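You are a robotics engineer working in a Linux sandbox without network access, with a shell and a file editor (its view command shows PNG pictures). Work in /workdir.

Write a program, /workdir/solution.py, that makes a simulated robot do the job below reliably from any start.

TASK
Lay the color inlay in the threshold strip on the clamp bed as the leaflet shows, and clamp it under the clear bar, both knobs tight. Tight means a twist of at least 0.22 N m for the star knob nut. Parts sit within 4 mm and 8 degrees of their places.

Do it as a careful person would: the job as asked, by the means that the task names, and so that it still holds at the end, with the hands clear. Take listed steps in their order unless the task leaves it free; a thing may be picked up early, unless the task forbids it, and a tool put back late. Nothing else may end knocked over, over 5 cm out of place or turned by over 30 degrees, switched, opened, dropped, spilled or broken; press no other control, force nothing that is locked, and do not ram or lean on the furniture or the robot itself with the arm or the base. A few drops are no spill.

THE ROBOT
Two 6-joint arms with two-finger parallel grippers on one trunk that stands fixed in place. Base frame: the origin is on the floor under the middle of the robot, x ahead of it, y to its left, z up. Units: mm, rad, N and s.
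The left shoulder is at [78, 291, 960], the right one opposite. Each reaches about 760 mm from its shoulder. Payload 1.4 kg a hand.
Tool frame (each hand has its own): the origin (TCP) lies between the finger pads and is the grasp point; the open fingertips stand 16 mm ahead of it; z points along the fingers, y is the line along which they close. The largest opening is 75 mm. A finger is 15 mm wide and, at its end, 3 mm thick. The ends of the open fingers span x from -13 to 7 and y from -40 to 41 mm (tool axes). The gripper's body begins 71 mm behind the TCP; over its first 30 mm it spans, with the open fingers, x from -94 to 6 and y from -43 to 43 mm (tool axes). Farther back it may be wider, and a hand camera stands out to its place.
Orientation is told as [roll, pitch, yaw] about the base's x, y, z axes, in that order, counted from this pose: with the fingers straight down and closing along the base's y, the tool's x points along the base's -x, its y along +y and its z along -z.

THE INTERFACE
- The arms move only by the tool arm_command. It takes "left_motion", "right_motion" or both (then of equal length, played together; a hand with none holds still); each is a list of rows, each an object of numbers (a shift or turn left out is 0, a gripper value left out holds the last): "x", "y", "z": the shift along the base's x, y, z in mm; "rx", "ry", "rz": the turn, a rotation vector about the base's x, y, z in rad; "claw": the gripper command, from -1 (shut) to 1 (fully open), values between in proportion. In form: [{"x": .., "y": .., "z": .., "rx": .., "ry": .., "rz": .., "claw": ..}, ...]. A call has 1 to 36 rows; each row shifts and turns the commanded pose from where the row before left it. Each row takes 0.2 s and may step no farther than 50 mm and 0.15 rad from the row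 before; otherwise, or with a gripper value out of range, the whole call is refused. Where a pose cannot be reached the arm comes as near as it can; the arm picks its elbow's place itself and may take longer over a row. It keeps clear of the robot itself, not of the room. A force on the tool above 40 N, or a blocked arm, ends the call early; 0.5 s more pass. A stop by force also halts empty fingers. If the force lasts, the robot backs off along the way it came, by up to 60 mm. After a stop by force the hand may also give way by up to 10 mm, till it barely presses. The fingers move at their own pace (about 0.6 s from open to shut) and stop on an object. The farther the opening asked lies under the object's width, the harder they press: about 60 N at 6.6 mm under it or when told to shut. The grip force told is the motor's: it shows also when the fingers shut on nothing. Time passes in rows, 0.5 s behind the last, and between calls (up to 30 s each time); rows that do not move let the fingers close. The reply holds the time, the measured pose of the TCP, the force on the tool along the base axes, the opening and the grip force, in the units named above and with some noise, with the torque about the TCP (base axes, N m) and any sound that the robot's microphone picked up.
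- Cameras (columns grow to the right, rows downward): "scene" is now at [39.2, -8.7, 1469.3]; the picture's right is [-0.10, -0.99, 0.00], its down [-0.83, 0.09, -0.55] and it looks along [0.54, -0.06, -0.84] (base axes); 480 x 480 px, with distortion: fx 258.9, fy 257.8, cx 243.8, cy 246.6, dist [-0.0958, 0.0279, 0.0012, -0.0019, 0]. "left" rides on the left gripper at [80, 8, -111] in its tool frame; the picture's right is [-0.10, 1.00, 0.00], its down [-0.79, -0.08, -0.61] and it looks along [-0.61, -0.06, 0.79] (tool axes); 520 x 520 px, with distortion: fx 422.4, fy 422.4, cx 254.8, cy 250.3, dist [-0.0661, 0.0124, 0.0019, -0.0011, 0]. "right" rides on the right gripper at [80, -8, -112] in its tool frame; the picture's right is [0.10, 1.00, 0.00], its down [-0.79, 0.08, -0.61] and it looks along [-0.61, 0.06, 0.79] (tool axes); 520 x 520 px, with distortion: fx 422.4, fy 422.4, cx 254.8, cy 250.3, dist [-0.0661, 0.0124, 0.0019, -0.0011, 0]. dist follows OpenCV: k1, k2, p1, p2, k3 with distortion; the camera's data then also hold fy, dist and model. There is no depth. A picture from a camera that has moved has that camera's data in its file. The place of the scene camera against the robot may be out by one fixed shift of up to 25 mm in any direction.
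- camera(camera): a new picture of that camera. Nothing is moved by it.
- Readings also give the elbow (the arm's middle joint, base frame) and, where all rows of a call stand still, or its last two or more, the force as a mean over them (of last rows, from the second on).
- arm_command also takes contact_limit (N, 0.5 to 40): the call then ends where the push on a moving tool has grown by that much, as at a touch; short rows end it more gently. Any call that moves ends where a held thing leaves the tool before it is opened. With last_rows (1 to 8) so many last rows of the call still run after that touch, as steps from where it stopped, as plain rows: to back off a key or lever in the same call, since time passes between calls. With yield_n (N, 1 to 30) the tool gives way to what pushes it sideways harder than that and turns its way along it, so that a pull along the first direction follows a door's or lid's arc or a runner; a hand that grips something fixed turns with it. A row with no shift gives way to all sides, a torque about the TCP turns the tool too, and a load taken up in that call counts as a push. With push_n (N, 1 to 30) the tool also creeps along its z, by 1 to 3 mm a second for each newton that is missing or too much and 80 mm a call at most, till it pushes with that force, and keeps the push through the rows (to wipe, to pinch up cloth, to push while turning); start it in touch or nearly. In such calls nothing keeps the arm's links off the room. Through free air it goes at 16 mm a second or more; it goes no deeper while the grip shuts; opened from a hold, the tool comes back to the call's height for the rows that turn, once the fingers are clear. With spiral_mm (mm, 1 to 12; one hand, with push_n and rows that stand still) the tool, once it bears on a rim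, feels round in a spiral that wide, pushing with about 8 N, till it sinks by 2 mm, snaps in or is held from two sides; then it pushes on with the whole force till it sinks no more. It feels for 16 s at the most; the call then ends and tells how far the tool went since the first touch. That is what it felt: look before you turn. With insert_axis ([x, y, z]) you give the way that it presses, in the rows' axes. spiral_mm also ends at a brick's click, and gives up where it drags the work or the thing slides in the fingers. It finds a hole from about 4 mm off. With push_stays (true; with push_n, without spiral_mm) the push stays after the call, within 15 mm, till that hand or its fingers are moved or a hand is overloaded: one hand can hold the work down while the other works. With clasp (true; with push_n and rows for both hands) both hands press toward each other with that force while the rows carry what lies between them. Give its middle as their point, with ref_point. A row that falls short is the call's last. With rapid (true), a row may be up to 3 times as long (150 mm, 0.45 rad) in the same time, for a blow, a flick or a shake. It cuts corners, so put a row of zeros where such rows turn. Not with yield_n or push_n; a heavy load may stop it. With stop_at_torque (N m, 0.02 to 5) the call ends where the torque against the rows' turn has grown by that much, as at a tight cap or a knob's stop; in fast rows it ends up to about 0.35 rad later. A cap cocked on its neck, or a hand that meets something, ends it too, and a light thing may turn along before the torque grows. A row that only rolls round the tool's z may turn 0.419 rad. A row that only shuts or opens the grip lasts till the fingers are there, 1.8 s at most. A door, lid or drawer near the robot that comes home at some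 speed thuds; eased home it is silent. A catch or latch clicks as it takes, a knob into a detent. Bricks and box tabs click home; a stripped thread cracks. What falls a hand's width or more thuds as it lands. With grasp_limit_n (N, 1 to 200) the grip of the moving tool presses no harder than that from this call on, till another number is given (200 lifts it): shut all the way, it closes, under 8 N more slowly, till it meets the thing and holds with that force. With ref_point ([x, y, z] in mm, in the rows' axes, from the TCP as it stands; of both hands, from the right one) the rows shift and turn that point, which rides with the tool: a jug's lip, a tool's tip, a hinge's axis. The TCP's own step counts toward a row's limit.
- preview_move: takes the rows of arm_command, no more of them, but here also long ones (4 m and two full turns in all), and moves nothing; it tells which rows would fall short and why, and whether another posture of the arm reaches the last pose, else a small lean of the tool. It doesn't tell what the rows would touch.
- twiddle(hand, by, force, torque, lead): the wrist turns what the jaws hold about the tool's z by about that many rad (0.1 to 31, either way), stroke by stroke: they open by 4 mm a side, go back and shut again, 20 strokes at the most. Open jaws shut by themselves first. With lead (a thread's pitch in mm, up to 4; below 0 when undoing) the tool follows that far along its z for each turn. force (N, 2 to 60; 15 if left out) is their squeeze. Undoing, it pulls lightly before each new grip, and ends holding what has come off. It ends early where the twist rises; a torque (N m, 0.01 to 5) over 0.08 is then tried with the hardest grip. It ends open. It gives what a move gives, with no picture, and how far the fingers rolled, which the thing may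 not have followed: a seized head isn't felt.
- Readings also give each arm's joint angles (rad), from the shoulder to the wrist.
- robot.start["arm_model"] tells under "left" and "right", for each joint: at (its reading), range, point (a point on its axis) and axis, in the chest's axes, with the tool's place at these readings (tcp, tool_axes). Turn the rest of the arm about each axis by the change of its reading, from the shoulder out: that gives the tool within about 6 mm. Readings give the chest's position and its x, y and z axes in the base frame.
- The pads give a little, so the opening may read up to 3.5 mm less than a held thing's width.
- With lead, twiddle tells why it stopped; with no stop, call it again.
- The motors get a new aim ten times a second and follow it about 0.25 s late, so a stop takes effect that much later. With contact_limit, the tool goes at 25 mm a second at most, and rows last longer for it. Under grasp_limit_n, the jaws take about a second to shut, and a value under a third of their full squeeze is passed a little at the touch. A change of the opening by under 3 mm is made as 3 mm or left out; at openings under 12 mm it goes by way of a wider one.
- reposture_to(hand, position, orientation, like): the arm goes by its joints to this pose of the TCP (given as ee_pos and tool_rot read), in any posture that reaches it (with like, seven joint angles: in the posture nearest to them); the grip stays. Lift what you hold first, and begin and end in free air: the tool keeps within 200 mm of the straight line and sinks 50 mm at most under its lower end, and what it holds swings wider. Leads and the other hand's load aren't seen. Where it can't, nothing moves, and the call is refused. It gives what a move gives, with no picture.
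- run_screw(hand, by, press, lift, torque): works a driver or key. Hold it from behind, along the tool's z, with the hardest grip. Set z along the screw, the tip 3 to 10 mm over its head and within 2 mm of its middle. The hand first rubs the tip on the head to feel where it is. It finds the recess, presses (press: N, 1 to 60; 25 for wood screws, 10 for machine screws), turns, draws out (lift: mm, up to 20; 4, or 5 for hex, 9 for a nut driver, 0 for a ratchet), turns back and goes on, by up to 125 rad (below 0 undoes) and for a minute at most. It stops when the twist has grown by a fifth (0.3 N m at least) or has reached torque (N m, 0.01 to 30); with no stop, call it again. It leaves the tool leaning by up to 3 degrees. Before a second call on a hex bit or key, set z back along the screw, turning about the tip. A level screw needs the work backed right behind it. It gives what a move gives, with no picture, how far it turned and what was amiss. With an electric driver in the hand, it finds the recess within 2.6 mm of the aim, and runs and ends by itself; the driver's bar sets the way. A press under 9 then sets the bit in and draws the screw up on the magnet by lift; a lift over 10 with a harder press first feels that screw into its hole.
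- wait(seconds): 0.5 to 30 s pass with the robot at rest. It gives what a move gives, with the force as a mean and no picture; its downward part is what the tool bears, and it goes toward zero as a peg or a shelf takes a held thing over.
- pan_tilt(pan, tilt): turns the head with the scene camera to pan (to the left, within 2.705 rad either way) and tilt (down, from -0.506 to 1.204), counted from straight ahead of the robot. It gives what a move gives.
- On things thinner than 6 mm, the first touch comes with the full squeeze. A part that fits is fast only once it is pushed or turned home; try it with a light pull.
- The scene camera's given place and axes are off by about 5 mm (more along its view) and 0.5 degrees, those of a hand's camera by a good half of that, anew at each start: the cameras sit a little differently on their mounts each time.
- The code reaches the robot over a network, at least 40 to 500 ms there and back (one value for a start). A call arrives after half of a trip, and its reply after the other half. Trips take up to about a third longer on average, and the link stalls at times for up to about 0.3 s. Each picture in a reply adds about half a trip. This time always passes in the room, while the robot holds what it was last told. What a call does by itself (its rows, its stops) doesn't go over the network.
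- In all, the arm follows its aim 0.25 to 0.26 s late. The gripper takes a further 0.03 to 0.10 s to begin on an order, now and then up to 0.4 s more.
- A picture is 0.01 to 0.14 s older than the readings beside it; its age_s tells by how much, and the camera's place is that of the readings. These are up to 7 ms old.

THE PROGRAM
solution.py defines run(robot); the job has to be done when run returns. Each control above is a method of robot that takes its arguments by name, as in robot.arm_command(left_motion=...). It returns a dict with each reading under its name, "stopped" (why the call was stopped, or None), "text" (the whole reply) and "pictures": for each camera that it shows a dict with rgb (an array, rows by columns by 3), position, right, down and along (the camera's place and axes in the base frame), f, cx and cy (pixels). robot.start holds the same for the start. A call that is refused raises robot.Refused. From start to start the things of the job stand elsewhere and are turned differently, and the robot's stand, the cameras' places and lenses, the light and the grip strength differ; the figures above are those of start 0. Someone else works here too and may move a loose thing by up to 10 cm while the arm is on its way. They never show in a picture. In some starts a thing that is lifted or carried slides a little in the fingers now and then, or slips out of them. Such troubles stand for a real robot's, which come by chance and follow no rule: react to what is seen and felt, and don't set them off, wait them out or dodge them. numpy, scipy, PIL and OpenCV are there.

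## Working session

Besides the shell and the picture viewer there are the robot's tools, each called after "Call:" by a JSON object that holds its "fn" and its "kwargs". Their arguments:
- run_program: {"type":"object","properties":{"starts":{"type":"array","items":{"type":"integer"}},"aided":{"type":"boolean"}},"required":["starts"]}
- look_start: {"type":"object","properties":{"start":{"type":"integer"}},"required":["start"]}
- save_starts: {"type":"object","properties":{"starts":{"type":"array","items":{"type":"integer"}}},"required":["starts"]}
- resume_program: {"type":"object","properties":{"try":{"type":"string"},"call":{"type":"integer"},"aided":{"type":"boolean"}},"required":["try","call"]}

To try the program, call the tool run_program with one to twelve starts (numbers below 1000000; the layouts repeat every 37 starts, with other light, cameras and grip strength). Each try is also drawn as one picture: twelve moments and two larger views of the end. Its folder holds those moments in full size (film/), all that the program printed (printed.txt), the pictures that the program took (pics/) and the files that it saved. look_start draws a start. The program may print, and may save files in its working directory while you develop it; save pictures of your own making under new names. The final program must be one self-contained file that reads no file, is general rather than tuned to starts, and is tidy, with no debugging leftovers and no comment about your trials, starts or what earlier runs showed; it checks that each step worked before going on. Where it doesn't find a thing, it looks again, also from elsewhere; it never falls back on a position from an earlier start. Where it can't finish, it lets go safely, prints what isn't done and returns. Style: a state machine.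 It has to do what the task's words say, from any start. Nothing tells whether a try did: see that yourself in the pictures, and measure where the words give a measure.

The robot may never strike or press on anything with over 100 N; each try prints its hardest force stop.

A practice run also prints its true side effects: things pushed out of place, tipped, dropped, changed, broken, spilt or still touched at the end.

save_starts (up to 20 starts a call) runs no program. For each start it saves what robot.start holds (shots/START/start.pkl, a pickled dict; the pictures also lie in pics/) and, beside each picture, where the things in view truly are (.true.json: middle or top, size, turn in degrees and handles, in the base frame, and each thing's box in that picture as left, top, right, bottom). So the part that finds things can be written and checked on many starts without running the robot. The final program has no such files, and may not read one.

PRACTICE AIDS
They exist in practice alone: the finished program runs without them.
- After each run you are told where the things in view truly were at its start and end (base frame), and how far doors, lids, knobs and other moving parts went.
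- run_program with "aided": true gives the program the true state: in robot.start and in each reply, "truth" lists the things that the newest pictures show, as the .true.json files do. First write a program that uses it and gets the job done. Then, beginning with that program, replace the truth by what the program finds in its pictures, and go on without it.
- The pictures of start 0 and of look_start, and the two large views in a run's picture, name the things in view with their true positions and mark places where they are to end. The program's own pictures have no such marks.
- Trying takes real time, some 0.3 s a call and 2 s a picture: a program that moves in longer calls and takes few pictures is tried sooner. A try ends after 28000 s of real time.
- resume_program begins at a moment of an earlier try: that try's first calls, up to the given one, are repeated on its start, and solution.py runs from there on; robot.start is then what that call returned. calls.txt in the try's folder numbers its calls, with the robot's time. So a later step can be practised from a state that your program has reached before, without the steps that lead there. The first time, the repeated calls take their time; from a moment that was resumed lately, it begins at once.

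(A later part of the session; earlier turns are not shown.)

```bash
cd /workdir && cat src/90_job.py && cat src/55_find.py
```

```text
# ----------------------------------------------------------------- the state machine

State = enum.Enum("State", "SURVEY CHOOSE ADJUST INSPECT FIND FETCH TAKE SHIFT LAY CHECK TIGHTEN RECOVER RETIRE DONE")
Step = collections.namedtuple("Step", "kind place")
STEPS = [Step(STRIP, 0), *(Step(piece, place) for piece in PIECES for place in (0, 1)),
         Step(BAR, 0), Step(KNOB, 0), Step(KNOB, 1)]
ROW = [Step(piece, 0) for piece in PIECES] + [Step(piece, 1) for piece in reversed(PIECES)]
MOST_SETBACKS, MOST_GRIPS, MOST_TOWS, MOST_SLIDES, EASY = 8, 14, 10, 12, 6.0


class Job:
    """Goes through the leaflet's steps; each state does its part and names the state to follow."""

    def __init__(self, robot):
        self.robot = robot
        self.bench = Bench(robot)
        self.worker = Worker(self.bench)
        self.done, self.surveyed, self.inspected, self.tight = {}, False, False, False
        self.step = self.thing = self.planner = self.arm = self.sliding = self.trouble = None
        self.setbacks, self.grips, self.slides = (collections.Counter() for _ in range(3))
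        self.tows, self.jams = 0, []

    def run(self, state=State.SURVEY):
        while state is not State.DONE:
            snapshot(self, state)  #dbg
            log("STATE", state.name, self.step and (self.step.kind.name, self.step.place), CALLS())  #dbg
            try:
                state = getattr(self, state.name.lower())()
            except (Setback, self.robot.Refused, ValueError, IndexError, TypeError, RuntimeError) as trouble:
                self.trouble = trouble
                isinstance(trouble, Setback) or log("CRASH", __import__("traceback").format_exc())  #dbg
                log("SETBACK", trouble)  #dbg
                state = State.DONE if state is State.RETIRE else State.RECOVER
        left = [f"laying a {step.kind.name}" for step in STEPS if step not in self.done]
        left += [f"bringing a {piece.kind.name} to its place" for piece in self.bench.inlaid()
                 if abs(piece.gap - piece.kind.own_gap) > 4]
        left += ["tightening the knobs"] * (not self.tight)
        print(f"Not done: {', '.join(left)} ({self.trouble})." if left else "The inlay is laid and clamped.")

    def survey(self):
        self.bench.survey()
        self.surveyed = True
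        return State.CHOOSE

    def choose(self):
        """Takes up the first step that is not done, with the loose thing nearest to its place."""
        self.done = {step: thing for step, thing in self.done.items() if thing.laid}
        step = next((step for step in STEPS if step not in self.done), None)
        if step is None:
            self.step = None
            return State.TIGHTEN
        self.sliding = self.to_slide(step)
        if self.sliding and self.slides[step] < MOST_SLIDES:
            self.slides[step] += 1
            return State.ADJUST
        goal = self.worker.place_of(*step)

        def remoteness(thing):
            place = thing.last_place if thing.T is None else thing.middle
            return 400 if place is None else abs(place[1] - 3 * goal[1, 3])

        if step != self.step:
            self.step = step
            self.thing = min((thing for thing in self.bench.all_of(step.kind) if not thing.laid), key=remoteness)
            self.planner = Planner(self.bench, self.thing, goal)
        return State.FIND

    def to_slide(self, step):
        """The laid piece that has to be slid before the step, with the gap that it is to have; or None.

        A piece that goes in between two others needs all the groove's slack. Before the bar, that is shared out again.
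        """
        wanted = dict.fromkeys(ROW[4:6], PIECES[-1].own_gap - 0.3) if step.kind is BAR else {}
        if step in ROW:
            k = ROW.index(step)
            wanted = {ROW[j]: SLACK * (ROW[j].place == (j < k)) for j in (k - 1, k + 1) if 0 <= j < len(ROW)}
        if not wanted or any(other not in self.done for other in wanted):
            return None
        pairs = [(self.done[other], gap) for other, gap in wanted.items()]
        piece, gap = max(pairs, key=lambda pair: abs(pair[0].gap - pair[1]))
        return (piece, gap) if abs(max(piece.gap, 0) - gap) > 1.4 else None

    def adjust(self):
        piece, gap = self.sliding
        self.inspected = False
        if not self.worker.check_piece(self.worker.slide(piece, gap), piece):
            piece.forget()
            self.step = None
            raise Setback(f"the {piece.kind.name} has left its seat")
        return State.CHOOSE

    def inspect(self):
        """Looks the whole inlay over before it is covered; a piece that has left its seat is to be laid again."""
        for place in (0, 1):
            pieces = [self.done[Step(kind, place)] for kind in PIECES]
            point = np.mean([piece.middle for piece in pieces], axis=0)
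            view = self.bench.look_at(self.bench.nearest_arm(point), point, 230, 0.0, 0.4)
            if view is None:
                raise Setback("the inlay cannot be looked over")
            self.worker.fit_inlay(view)
            for piece in [piece for piece in pieces if not self.worker.shows_seated(piece, view)]:
                if not self.worker.piece_is_seated(piece, view):
                    piece.forget()
            if all(piece.laid for piece in pieces):
                pieces[-1].gap = max(piece.gap for piece in pieces)
        if not all(thing.laid for thing in self.done.values()):
            raise Setback("a piece has left its seat")
        self.inspected = True
        return State.CHOOSE

    def find(self):
        self.bench.search([self.thing], self.thing.last_place)
        if self.thing.T is None:
            raise Setback(f"a {self.thing.kind.name} cannot be found")
        return State.FETCH if self.thing.kind is BAR else State.TAKE

    def fetch(self):
        """One hand takes the bar where it lies, or both bring it to the front; from far behind, it is towed first.

        The hands pass close over the inlay, so that is looked over between these moves, unless the bar lies on it.
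        """
        if not self.inspected and self.thing.middle[2] < BED_TOP:
            return State.INSPECT
        self.inspected = False
        plan, behind = self.planner.pick(), self.thing.middle[0] > 50
        if plan and not behind:
            return State.TAKE
        grip_cost, clasp = plan.cost if plan else np.inf, Clasp(self.bench, self.planner)
        if behind and min(grip_cost, clasp.cost) > EASY + 3 * len(self.jams) and self.tows < MOST_TOWS:
            tow = Tow(self.bench, self.thing, min(grip_cost, clasp.cost) > 16, self.jams)
            if tow.cost < np.inf:
                self.tows += 1
                tow.draw()
                return State.FIND
        if grip_cost <= clasp.cost + 0.5:
            return State.TAKE
        clasp.carry()
        return State.FIND

    def take(self):
        self.grips[self.step] += 1
        self.arm = self.worker.take(self.planner)
        cost = self.planner.laying(self.arm, self.arm.in_hand[None])[0][0]
        log("  laying cost", cost)  #dbg
        return State.LAY if cost < (6 if self.grips[self.step] < 3 else np.inf) else State.SHIFT

    def shift(self):
        """The grip will not do for laying the thing: it is put down where a better one can be had."""
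        if self.grips[self.step] > MOST_GRIPS:
            raise Setback(f"no grip will do for laying the {self.thing.kind.name}")
        self.worker.put_aside(self.arm, self.planner)
        return State.FIND

    def lay(self):
        goal = self.planner.laying(self.arm, self.arm.in_hand[None])[1][0]
        if self.step.kind is STRIP:
            self.worker.lay_slab(self.arm, goal, 8)
        elif self.step.kind is BAR:
            self.worker.lay_slab(self.arm, goal, STUD_TOP - goal[2, 3])
        elif self.step.kind is KNOB:
            self.worker.start_knob(self.arm, goal)
        else:
            self.worker.lay_piece(self.arm, goal)
        return State.CHECK

    def check(self):
        if self.step.kind is STRIP:
            in_place = self.worker.fit_inlay(self.bench.look(self.arm)).share > 0.7
        elif self.step.kind is BAR:
            in_place = self.worker.bar_is_seated(self.thing)
        elif self.step.kind is KNOB:
            in_place = self.worker.knob_is_on(self.bench.look(self.arm), self.thing)
        else:
            self.thing.seat, self.thing.laid = self.step.kind.seats[self.step.place], True
            in_place = self.worker.check_piece(self.arm, self.thing)
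        if not in_place:
            if self.step.kind is not BAR:
                self.thing.forget()
            raise Setback(f"the {self.thing.kind.name} does not lie in its place")
        self.thing.laid, self.done[self.step] = True, self.thing
        return State.CHOOSE

    def tighten(self):
        """Takes the knobs in turn. The first to bear levers the bar up against the other, so it is eased again."""
        left, right = (Screw(self.bench, self.done[Step(KNOB, place)]) for place in (0, 1))
        if left.level > Screw.NEARLY_DOWN:
            left.turn_down(Screw.NEARLY_DOWN, Screw.SNUG)
        for screw, torque, back in ((right, Screw.SNUG, STROKE), (left, Screw.FIRM, 0), (right, Screw.FIRM, 0),
                                    (left, Screw.FIRM, 0)):
            if not screw.turn_down(Screw.LOWEST, torque, back):
                screw.knob.laid = False
                raise Setback("a knob turns without getting tight")
        self.tight = True
        return State.RETIRE

    def recover(self):
        """Empties the hands and has another go at the step, unless it has failed too often."""
        self.setbacks[self.step] += 1
        if self.setbacks[self.step] > MOST_SETBACKS + 2:
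            return State.RETIRE
        for arm in sorted(self.bench.arms, key=lambda arm: bool(arm.held)) if self.surveyed else ():
            if arm.held:
                self.bench.use(arm)
            self.worker.back_off(arm)
            if arm.held:
                self.worker.put_aside(arm, self.planner)
        if self.setbacks[self.step] > MOST_SETBACKS:
            return State.RETIRE
        return State.CHOOSE if self.surveyed else State.SURVEY

    def retire(self):
        for arm in self.bench.arms:
            if arm.held:
                self.worker.set_down(arm)
        for arm in self.bench.arms:
            self.bench.park(arm)
        return State.DONE


def run(robot):
    Job(robot).run()


# ----------------------------------------------------------------- finding loose parts

BOARD_LOW, BOARD_HIGH = np.array([-175.0, -400.0]), np.array([135.0, 400.0])
ROOM_LOW, ROOM_HIGH = np.array([-225.0, -540.0]), np.array([245.0, 540.0])
BARE_WOOD = np.array([(x, y, 0) for x in range(-170, 131, 10) for y in range(-395, 396, 10)
                      if abs(x) > 65 or abs(y) > 190])
TURNS = degrees(0, 337.5, 22.5)
SHIFTS = np.array([(u, v) for u in range(-14, 15) for v in range(-14, 15)
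                   if (u + v) % 2 == 0 and math.hypot(u, v) < 14.5])
TIPS = np.radians([0 * UP, *(tip * axis for tip in (-42, -26, -11, 11, 26, 42) for axis in np.eye(3)[:2])])
MAP_CELL = 3.0


def off_board(points):
    """How far points lie outside the board's outline, below zero inside."""
    return np.maximum(BOARD_LOW - points[..., :2], points[..., :2] - BOARD_HIGH).max(axis=-1)


def nearest_edge(point):
    """The way out over the edge of the board that is nearest to the point."""
    k = np.argmax(np.r_[BOARD_LOW - point[:2], point[:2] - BOARD_HIGH])
    return np.eye(3)[k % 2] * (1 if k > 1 else -1)


def unrest(kind, T):
    """By how many mm a pose fails to be one of rest on the board, on the table or leaning from one to the other."""
    cloud = apply(T, kind.rim)
    outside, z = off_board(cloud), cloud[..., 2]
    to_board = np.where(z < 0, np.maximum(outside, z), np.hypot(np.maximum(outside, 0), z)).min(axis=-1)
    to_table = z.min(axis=-1) - TABLE
    level = (T[..., None, 2, :3] * kind.rests[:, 2]).sum(-1).max(axis=-1) > 0.9995
    overhang = np.maximum(off_board(T[..., :3, 3] + T[..., :3, :3] @ kind.middle), 0)
    lying = np.minimum(np.hypot(to_board, overhang), np.hypot(to_table, np.minimum(to_board, 0)))
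    return np.where(level, lying, np.hypot(to_board, to_table))


def lyings(kind, point, rests, yaws, tips):
    """Poses in which the kind might rest with its middle over the point.

    It tips about the board's edge, or a piece about one of its own two edges that face out most.
    """
    outside, near = off_board(point), kind.radius + 12
    ways = [(0, 0.0, 0)] * int(outside < near) + [(0, TABLE, 0)] * int(outside > -near)
    ways += [(tip, TABLE, hinge) for tip in tips for hinge in range(3 if kind in PIECES else 1) if abs(outside) < near]
    rest, yaw, way = grid(rests, yaws, range(len(ways)))
    tip, level, hinge = np.array(ways)[way].T
    R, out = rot_z(yaw) @ kind.rests[rest], nearest_edge(point)
    faces = kind.solids[0].planes[:, :3] @ np.swapaxes(R, 1, 2)
    own = faces[np.arange(len(R)), np.argsort(faces @ out, axis=1)[np.arange(len(R)), -hinge.astype(int)]]
    R = rot_exp(tip[:, None] * unit(np.cross(UP, np.where(hinge[:, None] > 0, own, out)))) @ R
    p = point - R @ kind.middle
    p[:, 2] = level - (R[:, 2] @ kind.corners.T).min(axis=1)
    keep = (hinge == 0) | (abs(own @ out - 0.8) < 0.185)
    return pose(p, R)[keep], rest[keep]


class Patch:
    """Part of a picture at about a pixel a mm, with a map of the edges that face each way."""

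    HALF = 50

    def __init__(self, view, kind, pixel, covers=()):
        self.view, self.kind, self.pixel, self.covers = view, kind, pixel, covers
        self.ray = unit(view.T[:3, :3] @ view.rays([pixel])[0])
        self.scale = view.focal[0] / np.linalg.norm(view.on_level([pixel], 6)[0] - view.T[:3, 3])
        steps = np.arange(-self.HALF, self.HALF + 1.0)
        at = pixel + self.scale * np.stack(np.meshgrid(steps, steps), axis=-1)
        colours = view.sample(at, cv2.GaussianBlur(view.image, (0, 0), 0.6 * self.scale))
        self.free = view.is_free(at)
        self.like = kind.likeness(colours, view.wood).astype(np.float32)
        down, right = np.gradient(hues(colours) * (2, 2, 1), axis=(0, 1))
        self.maps = []
        for c, s in zip(np.cos(TURNS), np.sin(TURNS)):
            across, along = (np.linalg.norm(a * right + b * down, axis=-1) for a, b in ((c, s), (-s, c)))
            inside = np.roll(self.like, (round(2.6 * s), round(2.6 * c)), axis=(0, 1))
            edge = across - 0.7 * along
            edge = np.clip(1.35 * edge / np.maximum(cv2.dilate(edge, np.ones((3, 3))), 0.13), 0, 1)
            self.maps.append(np.where(self.free, edge * inside, 0.45))
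        self.maps = np.array(self.maps, np.float32)

    def aimed(self, T, rest, shifts):
        """The poses slid level so that their crowns show at the shifts from the patch's centre."""
        crown = apply(T, self.kind.crowns[rest][:, None])[:, 0]
        return shifted(T, self.view.on_level(self.pixel + self.scale * shifts, crown[:, 2]) - crown)
< truncated lines 310-314 >
..."face_b", "lengths"))
        sight, up = -self.ray @ T[:, :3, :3], T[:, 2, :3]
        seen_a, seen_b = sight @ a.T > 0.1, sight @ b.T > 0.1
        at, ahead, out = ((self.view.project(apply(T, p)) - self.pixel) / self.scale
                          for p in (points, points + tangents, points + a + b))
        along = ahead - at
        weight = (seen_a | seen_b) * np.linalg.norm(along, axis=-1) * lengths[:, 0] / 4
        weight *= np.where(np.minimum(up @ a.T, up @ b.T) < -0.7, 0.4, 1)
        weight *= np.where(seen_a & seen_b, np.clip(abs(up @ (a - b).T), 0.3, 1) ** 2, 1)
        if self.covers:
            placed = apply(T, points).reshape(-1, 3)
            weight *= unhidden(placed, self.view.T[:3, 3], self.covers, 0.0, 3.0).reshape(weight.shape)
        if self.kind is KNOB:
            hub_end = (self.view.project(T[:, None, :3, 3]) - self.pixel) / self.scale
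            weight *= (np.linalg.norm(at - hub_end, axis=-1) > HUB_RADIUS + 5) | (sight[:, 2:] > 0)
        across = along[..., ::-1] * (1, -1)
        across *= np.sign((across * (out - at)).sum(-1, keepdims=True))
        turn = np.rint(np.arctan2(across[..., 1], across[..., 0]) / TURNS[1]).astype(int) % len(TURNS)
        size, room = 2 * self.HALF + 1, self.HALF - abs(shifts).max()
        u, v = np.moveaxis(np.clip(np.rint(at), -room, room).astype(int) + self.HALF, -1, 0)
        cells, steps = (turn * size + v) * size + u, shifts @ (1, size)
        found = np.array([w @ self.maps.ravel()[c[:, None] + steps] for w, c in zip(weight.astype(np.float32), cells)])
        whole = weight.sum(axis=1, keepdims=True)
        return found - 0.45 * whole, found / (whole + 1e-6)


def thing_outline(kind, T=None, covers=()):
    """The outline for fit_edges of a loose part, less what the covers hide of it near pose T."""

    def outline(view, eye, reach):
        def alike(inside, outside):
            return kind.likeness(inside, view.wood)

        def tinted(inside, outside):
            return logistic(60 * (view.tint(inside) - view.tint(outside) - 0.03))

        for solid in kind.edged:
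            creases = kind not in (BAR, KNOB) and reach < 5
            points, tangents, out = edge_points(solid, eye, creases, 0.25 * (kind in PIECES))
            keep = unhidden(points, eye, [(s, np.eye(4)) for s in kind.solids if s is not solid], 0.0, 1.0)
            keep &= unhidden(points, eye, [(s, inverse(T) @ place) for s, place in covers], 1.5, 3.5)
            yield points[keep], tangents[keep], out[keep], alike if kind.colour else tinted

    return outline


def best_fit(views, kind, starts, doubt, covers, reach):
    """Fits a thing from each starting pose, searching near and far; keeps the fit that finds most of its outline."""
    fits = [fit_edges(views, T, thing_outline(kind, T, covers), doubt, reaches)
            for T in starts for reaches in ((3, 2, 2), narrowing(reach))]
    return max(fits, key=lambda fit: fit.count * fit.share)


def unhidden(points, eye, covers, margin, lift):
    """Which points eye can see past the covers, once they are lifted a little toward it."""
    keep = np.ones(len(points), bool)
    lifted = points + lift * unit(eye - points)
    for solid, T in covers:
        back = inverse(T)
        keep &= ~solid.hides(apply(back, eye), apply(back, lifted), margin)
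    return keep


def resting_doubt(kind, T, reach=3.0):
    """How far off a resting pose may be: little in height and tilt unless it leans."""
    tips = np.full(2, 0.003)
    if (kind.rests[:, 2] @ T[2, :3]).max() < 0.9995:
        tips = 0.5 / kind.radius + 0.025 * abs(np.cross(UP, nearest_edge(T[:3, 3]))[:2])
    return spread(reach, reach, 0.3 + 10 * tips.max(), *tips, reach / kind.radius)


def match(view, kind, pixel):
    """The best resting pose of a small part near a pixel: its worth, the share of its outline found, the pose."""
    patch, point = Patch(view, kind, pixel), view.on_level([pixel], 6)[0]
    best = (-math.inf, 0.0, None)
    for rests, yaws in (([0], np.arange(0, kind.period, 0.1)), (range(1, len(kind.rests)), degrees(0, 352.5, 7.5))):
        T, rest = lyings(kind, point, rests, yaws, degrees(14, 46, 4))
        T = patch.aimed(T, rest, np.zeros((len(T), 2)))
        misses = unrest(kind, T)
        likely = misses < max(4.5, misses.min() + 1)
        T, rest = T[likely], rest[likely]
        worth = patch.scores(T, SHIFTS)[0]
        T = patch.aimed(T, rest, SHIFTS[worth.argmax(axis=1)])
        worth = worth.max(axis=1) - np.maximum(unrest(kind, T) - 0.5, 0)
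        for _ in range(4):
            k = worth.argmax()
            worth[(T[:, :3, :3] * T[k, :3, :3]).sum(axis=(1, 2)) > 2.9] -= 1.0
            worth[k] = -math.inf
            fitted = fit_edges([view], T[k], thing_outline(kind), resting_doubt(kind, T[k]), (3, 2, 2)).T
            value, share = (float(a[0, 0]) for a in patch.scores(fitted[None], np.zeros((1, 2), int)))
            value -= max(unrest(kind, fitted) - 0.5, 0) + 1.5 * (rest[k] > 0)
            if kind is KNOB and abs(fitted[2, 2]) > 0.7:
                end = view.project(apply(fitted, lathe([(6, KNOB_HEIGHT * (fitted[2, 2] > 0))])))
                value -= 6 * abs(kind.likeness(view.sample(end[None]), view.wood).mean() - (fitted[2, 2] > 0))
            best = max(best, (value, share, fitted), key=lambda found: found[0])
        if best[1] > 0.8 and off_board(point) < -10:
            break
    return best


class Relief:
    """The heights of the bed, of what is laid on it and of the board round it, on a grid of millimetres."""

    LOW, SIZE = np.array([-130, -250]), (260, 500)

    def __init__(self, bodies):
        self.heights = np.zeros(self.SIZE, np.float32)
        placed = [apply(T, solid.corners) + solid.fillet * UP for solid, T in bodies]
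        for corners in sorted(placed, key=lambda corners: corners[:, 2].max()):
            outline = cv2.convexHull(np.int32(16 * (corners[:, :2] - self.LOW)[:, ::-1]))
            cv2.fillConvexPoly(self.heights, outline, float(corners[:, 2].max()), shift=4)
        self.heights = cv2.erode(self.heights, np.ones((5, 5)))

    def afloat(self, points):
        """By how many mm a body with these points fails to touch, or sinks in."""
        cells = np.clip(np.rint(points[..., :2] - self.LOW).astype(int), 0, np.subtract(self.SIZE, 1))
        return np.maximum(abs((points[..., 2] - self.heights[cells[..., 0], cells[..., 1]]).min(axis=-1)) - 0.5, 0)

    def settled(self, points, T, sight):
        """The nearest pose along the sight at which the points touch."""
        ways = np.arange(-20, 21.0)
        poses = shifted(T, np.outer(ways, sight))
        return poses[np.argmin(self.afloat(apply(poses, points)) + 0.3 * abs(ways))]


def match_perched(view, kind, pixel, relief, covers):
    """Like match, for a small part that lies on the bed or on what is laid there, or leans from one to another."""
    patch, best = Patch(view, kind, pixel, covers), (-math.inf, 0.0, None)
    doubt = spread(3, 3, 1, 0.12, 0.12, 0.15) + np.pad(9 * np.outer(patch.ray, patch.ray), (0, 3))
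    for rests in ([0], range(1, len(kind.rests))):
        rest, yaw, tip, level = grid(rests, degrees(0, 352.5, 7.5), range(len(TIPS)), (5, BED_TOP + GROOVE_FLOOR))
        R = rot_exp(TIPS[tip]) @ rot_z(yaw) @ kind.rests[rest]
        T = patch.aimed(pose(np.outer(level - lowest(R, kind.corners), UP), R), rest, np.zeros((len(R), 2)))
        worth = patch.scores(T, SHIFTS)[0]
        T = patch.aimed(T, rest, SHIFTS[worth.argmax(axis=1)])
        likeliest = np.argsort(4 * np.linalg.norm(TIPS[tip], axis=1) - worth.max(axis=1))[:6]
        for k, depth in itertools.product(likeliest, (-10, 0, 10)):
            fitted = relief.settled(kind.rim, shifted(T[k], depth * patch.ray), patch.ray)
            for reaches in ((4, 3, 2), (3, 2, 2)):
                fitted = fit_edges([view], fitted, thing_outline(kind, fitted, covers), doubt, reaches).T
            value, share = (float(a[0, 0]) for a in patch.scores(fitted[None], np.zeros((1, 2), int)))
            tipped = math.acos(min(kind.rests[rest[k], 2] @ fitted[2, :3], 1))
            high = np.clip(apply(fitted, kind.rim)[:, 2].min() - BED_TOP - GROOVE_FLOOR, 0, 3)
            value -= 1.5 * (rest[k] > 0) + 5 * tipped + 0.8 * high + relief.afloat(apply(fitted, kind.rim))
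            log("    perch", rest[k], value, share, apply(fitted, kind.middle), np.degrees(heading(fitted)), np.degrees(tilt(fitted)))  #dbg
            best = max(best, (value, share, fitted), key=lambda found: found[0])
        if best[1] > 0.85:
            break
    return best


def seeds(view):
    """Even patches of the parts' colours, of about a part's size: pairs of colour and middle pixel."""
    smooth = hues(cv2.GaussianBlur(view.image, (0, 0), 1.0)) - view.wood
    names = list(HUES)
    label = np.argmin([(((smooth - HUES[name]) * HUE_WEIGHTS) ** 2).sum(-1) for name in names], axis=0)
    even = np.linalg.norm(np.gradient(smooth[..., 2]), axis=0) < 0.06
    masks = [(piece.colour, (label == names.index(piece.colour)) & even) for piece in PIECES]
    dark = (label == names.index("black")).astype(np.uint8) & view.free
    hollows = np.zeros_like(dark)
    for contour in cv2.findContours(cv2.morphologyEx(dark, cv2.MORPH_OPEN, np.ones((2, 2), np.uint8)),
                                    cv2.RETR_EXTERNAL, cv2.CHAIN_APPROX_SIMPLE)[0]:
        if len(contour) > 8 and np.ptp(contour, axis=0).max() < 150:
            cv2.fillConvexPoly(hollows, cv2.convexHull(contour), 1)
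    found = []
    for colour, mask in masks + [("black", hollows > dark)]:
        mask = cv2.morphologyEx(mask.astype(np.uint8) & view.free, cv2.MORPH_OPEN, np.ones((4, 4), np.uint8))
        _, _, stats, middles = cv2.connectedComponentsWithStats(mask, connectivity=4)
        for (_, _, width, height, area), pixel in zip(stats[1:], middles[1:]):
            point = view.on_level([pixel], 6)[0]
            size = np.linalg.norm(point - view.T[:3, 3]) / view.focal[0]
            inside = np.all(point[:2] > ROOM_LOW) and np.all(point[:2] < ROOM_HIGH)
            if inside and size < 1.25 and area * size ** 2 > 70 and max(width, height) * size < 70:
                found.append((-area, colour, pixel))
    return [(colour, pixel) for _, colour, pixel in sorted(found, key=lambda seed: seed[0])]


def slab_map(views, kind):
    """A map of the bench from above: above zero where the long part's colour shows, below where it does not."""
    xs, ys = (np.arange(low, high, MAP_CELL) for low, high in zip(ROOM_LOW, ROOM_HIGH))
    cells = np.stack(np.meshgrid(xs, ys, 6.0, indexing="ij"), axis=-1)[:, :, 0]
    votes, weights = 0, 1e-3
    for view in views:
        pixels = view.project(cells)
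        colours = view.sample(pixels, cv2.blur(view.image, (3, 3)))
        if kind is BAR:
            shows = abs(view.tint(colours) - 0.135) < 0.09
        else:
            hue = hues(colours) - view.wood
            shows = (np.linalg.norm((hue - HUES["white"])[..., :2], axis=-1) < 0.15) & (hue[..., 2] > 0.06)
            shows &= cells[..., 0] < BOARD_HIGH[0] + 60
        weight = view.is_free(pixels) * (400 / np.linalg.norm(cells - view.T[:3, 3], axis=-1)) ** 4
        votes, weights = votes + weight * (2.0 * shows - 1), weights + weight
    return (votes / weights).astype(np.float32)


def match_slab(views, kind, covers):
    """The resting pose of a long part that shows whole in the pictures taken together, or None."""
    chart, best = slab_map(views, kind), (0.0, None, None)
    sizes = [np.rint(np.add(kind.size[1::-1], rim) / MAP_CELL / 2).astype(int) * 2 + 1 for rim in (-8, 2, 20)]
    for yaw in degrees(0, 177.5, 2.5):
        kernels = [np.zeros((129, 129), np.float32) for _ in sizes]
        for kernel, size in zip(kernels, sizes):
            corners = cv2.boxPoints(((64, 64), tuple(map(float, size - 1)), -math.degrees(yaw)))
            cv2.fillConvexPoly(kernel, np.int32(16 * corners), 1.0, shift=4)
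        ring = kernels[2] - kernels[1]
        template = kernels[0] / kernels[0].sum() - ring / ring.sum()
        score = cv2.filter2D(chart, -1, template, borderType=cv2.BORDER_CONSTANT)
        if score.max() > best[0]:
            best = (score.max(), yaw, ROOM_LOW + MAP_CELL * np.array(np.unravel_index(score.argmax(), score.shape)))
    log("slab", kind.name, best[0], best[1], best[2])  #dbg
    if best[0] < 0.9:
        return None
    return refit_slab(views, kind, pose([*best[2], 0], rot_z(best[1])), covers, 12, 0.4)


def refit_slab(views, kind, T, covers, reach, least_share):
    """Fits a long part near T in each way that it may rest there; None if it does not show there."""
    best, covers = (least_share, None), [*covers, (BOARD, pose(-2 * UP))]
    for way in range(3):
        fitted = T
        for reaches, most_unrest in ((narrowing(reach), 13), ((3, 2, 2), 7)):
            poses = lyings(kind, apply(fitted, kind.middle), [0], [heading(fitted)], degrees(3, 45, 0.5))[0]
            poses = poses[np.where(poses[:, 2, 2] < 0.9995, 2, poses[:, 2, 3] < -1) == way]
            if len(poses) == 0 or unrest(kind, poses).min() > most_unrest:
                break
            fitted = poses[unrest(kind, poses).argmin()]
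            fit = fit_edges(views, fitted, thing_outline(kind, fitted, covers), resting_doubt(kind, fitted, 6), reaches)
            fitted = fit.T
        else:
            log("  way", way, fit.share, fit.count, float(unrest(kind, fitted)), fitted[:3, 3], np.degrees(tilt(fitted)))  #dbg
            if fit.count > 22 and clearance(fitted, kind.rim, [(BED, np.eye(4))]) > -4:
                best = max(best, (fit.share - 0.03 * unrest(kind, fitted), fitted), key=lambda found: found[0])
    if best[0] < 0.8 and clearance(T, kind.surface, [(BED_SIDES, np.eye(4))]) < 30:
        doubt = in_axes(T[:3, :3], spread(10, 6, 0.7, 0.1, 0.004, 0.03))
        fits = [best_fit(views, kind, [start], doubt, covers, reach) for start in (T, *propped(kind, T, views[-1]))]
        fit = max(fits, key=lambda fit: fit.count * fit.share * (clearance(fit.T, kind.rim, covers) > -3))
        log("  propped", fit.share, fit.count, fit.T[:3, 3], np.degrees(tilt(fit.T)))  #dbg
        if fit.count > 30:
            best = max(best, (fit.share - 0.1, fit.T), key=lambda found: found[0])
    return best[1]


def propped(kind, T, view):
    """Poses of a long part that show much like T, with an end or a side up on the bed or on the inlay."""
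    pixels = view.project(apply(T, kind.middle + np.outer((1, -1), (kind.size[0] / 2, 0, 0))))
    ways = [(levels, 0) for levels in itertools.product((0, BED_TOP, 2 * BED_TOP), repeat=2) if any(levels)]
    for levels, roll in ways + [((BED_TOP / 2.3,) * 2, roll) for roll in (0.65, -0.65)]:
        a, b = view.on_level(pixels, np.add(levels, kind.middle[2]))
        x, y, z = unit(a - b)
        yield pose((a + b) / 2, rot_z(math.atan2(y, x)) @ rot_y(-math.asin(z)) @ rot_x(roll)) @ pose(-kind.middle)
```

```bash
cd /workdir && ls runs/051_start30/ && ls runs/051_start30/pics | grep png | tail -120 | tr '\n' ' ' && cat runs/051_start30/printed.txt && sed -n 740,1010p runs/051_start30/calls.txt | cut -c1-170 | grep -v "arm_command" | head -150; cat dev/lib.py
```

```text
calls.txt
film
film.png
pics
printed.txt
solution.py
505_right.png 513_right.png 519_right.png 522_left.png 533_left.png 536_left.png 545_left.png 553_left.png 557_right.png 565_right.png 568_right.png 577_right.png 580_right.png 586_right.png 589_right.png 597_right.png 600_right.png 608_right.png 614_right.png 616_right.png 634_right.png 636_right.png 651_right.png 654_left.png 658_right.png 661_left.png 684_right.png 687_left.png 690_right.png 692_right.png 695_left.png 698_right.png 701_left.png 703_left.png 706_right.png 708_right.png 711_right.png 714_left.png 717_right.png 719_right.png 722_left.png 725_right.png 729_left.png 730_right.png 738_right.png 741_left.png 744_right.png 747_left.png 750_right.png 752_right.png 755_left.png 757_left.png 760_right.png 764_left.png 767_right.png 774_left.png 777_right.png 781_left.png 782_right.png 790_right.png 793_left.png 796_right.png 798_right.png 801_left.png 804_right.png 807_left.png 809_left.png 812_right.png 815_left.png 819_right.png 826_left.png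 829_right.png 833_left.png 834_right.png 840_right.png 844_left.png 847_right.png 849_right.png 852_left.png 855_right.png 858_left.png 861_right.png 863_right.png 866_left.png 868_left.png 871_right.png 876_left.png 877_right.png 883_right.png 886_left.png 889_right.png 891_right.png 894_left.png 897_right.png 900_left.png 903_right.png 905_right.png 908_left.png 912_right.png 914_right.png 928_right.png 931_left.png 934_right.png 941_left.png 944_right.png 949_left.png 950_right.png 956_right.png 959_left.png 962_right.png 964_right.png 967_left.png 970_right.png 973_left.png 976_right.png 978_right.png 981_left.png 985_right.png 989_left.png 990_right.png Not done: laying a bar, laying a knob, laying a knob, tightening the knobs (the bar is not where it was).
741 1654.9 s camera
744 1663.2 s camera
746 1667.4 s camera
749 1675.6 s camera
752 1685.7 s camera
755 1697.7 s camera
762 1723.3 s camera
765 1735.2 s camera
769 1753.2 s camera
770 1753.5 s camera
776 1771.7 s camera
779 1782.3 s camera
782 1791.9 s camera
784 1795.8 s camera
787 1805.8 s camera
790 1814.3 s camera
793 1822.5 s camera
796 1831.2 s camera
798 1836.7 s camera
801 1844.5 s camera
803 1848.7 s camera
806 1860.8 s camera
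810 1878.5 s camera
811 1878.9 s camera
817 1896.9 s camera
820 1907.6 s camera
823 1917.1 s camera
825 1921.0 s camera
828 1930.9 s camera
831 1939.6 s camera
834 1947.8 s camera
837 1956.3 s camera
839 1961.3 s camera
842 1971.2 s camera
845 1983.2 s camera
847 1990.0 s camera
861 2012.7 s camera
864 2023.9 s camera
867 2035.8 s camera
874 2061.4 s camera
877 2073.3 s camera
881 2091.1 s camera
882 2091.5 s camera
888 2109.5 s camera
891 2120.2 s camera
894 2129.7 s camera
896 2133.6 s camera
899 2143.5 s camera
902 2152.0 s camera
905 2160.1 s camera
908 2169.3 s camera
910 2174.9 s camera
913 2184.7 s camera
916 2196.6 s camera
920 2214.5 s camera
921 2214.8 s camera
import glob,pickle,json,sys,time
for _f in sorted(glob.glob('/workdir/src/*.py')): exec(compile(open(_f).read(),_f,'exec'))
np.set_printoptions(precision=1,suppress=True,linewidth=170)
VIEWS=[]; QUIET=[False]
def log(*a):
    if not QUIET[0]: print(*[round(float(x), 2) if isinstance(x, (float, np.floating)) else x for x in a])
def tilt(T): return math.acos(np.clip(T[2, 2], -1, 1))
def show(x): return np.r_[x[:3], np.degrees(x[3:])]
def record(*a): pass
def trace(*a): pass
def snapshot(*a): pass
def loadtrace(folder):
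    out=[]
    with open(folder+'/trace.pkl','rb') as f:
        while True:
            try: out.append(pickle.load(f))
            except EOFError: return out
def loadpic(path):
    p=json.load(open(path+'.json')); p['rgb']=cv2.imread(path+'.png')[:,:,::-1].copy(); return p
def loadviews(folder):
    out=[]
    with open(folder+'/views.pkl','rb') as f:
        while True:
            try: d=pickle.load(f)
            except EOFError: return out
            t=d['told']; v=View(dict(rgb=d['rgb'],f=d['focal'][0],fy=d['focal'][1],cx=d['centre'][0],cy=d['centre'][1],dist=d['dist'],position=t[:3,3],right=t[:3,0],down=t[:3,1],along=t[:3,2]),d['T'])
            v.free=np.unpackbits(d['free']).reshape(v.free.shape); v.d=d; v.name=d['name']; v.index=len(out); out.append(v)
def canvas(view,s=1): return cv2.resize(view.image[:,:,::-1].clip(0,255).astype(np.uint8),None,fx=s,fy=s,interpolation=cv2.INTER_CUBIC)
def dots(im,px,s=1,col=(0,255,0),r=0):
    for u,v in px:
        if abs(u)<2000 and abs(v)<2000: cv2.circle(im,(int(round((u+.5)*s-.5)),int(round((v+.5)*s-.5))),r,col,-1)
def draw(im,v,solid,T,s=1,col=(0,255,0),creases=False):
    dots(im,v.project(apply(T,edge_points(solid,apply(inverse(T),v.T[:3,3]),creases)[0])),s,col)
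def tile(ims,n,path='/tmp/m.png'):
    ims=list(ims)
    while len(ims)%n: ims.append(np.zeros_like(ims[0]))
    cv2.imwrite(path,np.vstack([np.hstack(ims[i:i+n]) for i in range(0,len(ims),n)]))
BEDS={0:(567,-70),1:(517,-20),2:(517,30),3:(517,-20),4:(417,-70),5:(517,80),6:(567,30),7:(567,-20),8:(467,-20),9:(567,-20),10:(567,-20),11:(517,80),12:(567,-70),13:(467,-120),14:(467,-20),15:(517,30),16:(567,-70),17:(517,30),18:(467,80),19:(517,-70)}
def truth(s):
    t=json.load(open(f'/workdir/shots/{s%37}/pics/000_scene.true.json'))['things']
    for x in t: x['p']=np.array(x['centre'])-[*BEDS[s%37],752]
    return t
def describe(T):
    y=T[:3,1]; yaw=np.arctan2(-y[0],y[1]); roll=np.arcsin(y[2]); z=(rot_z(yaw)@rot_x(roll)).T@T[:3,2]
    return 'y%d l%d r%d'%tuple(np.rint(np.degrees([yaw,np.arctan2(-z[0],-z[2]),roll])))
```

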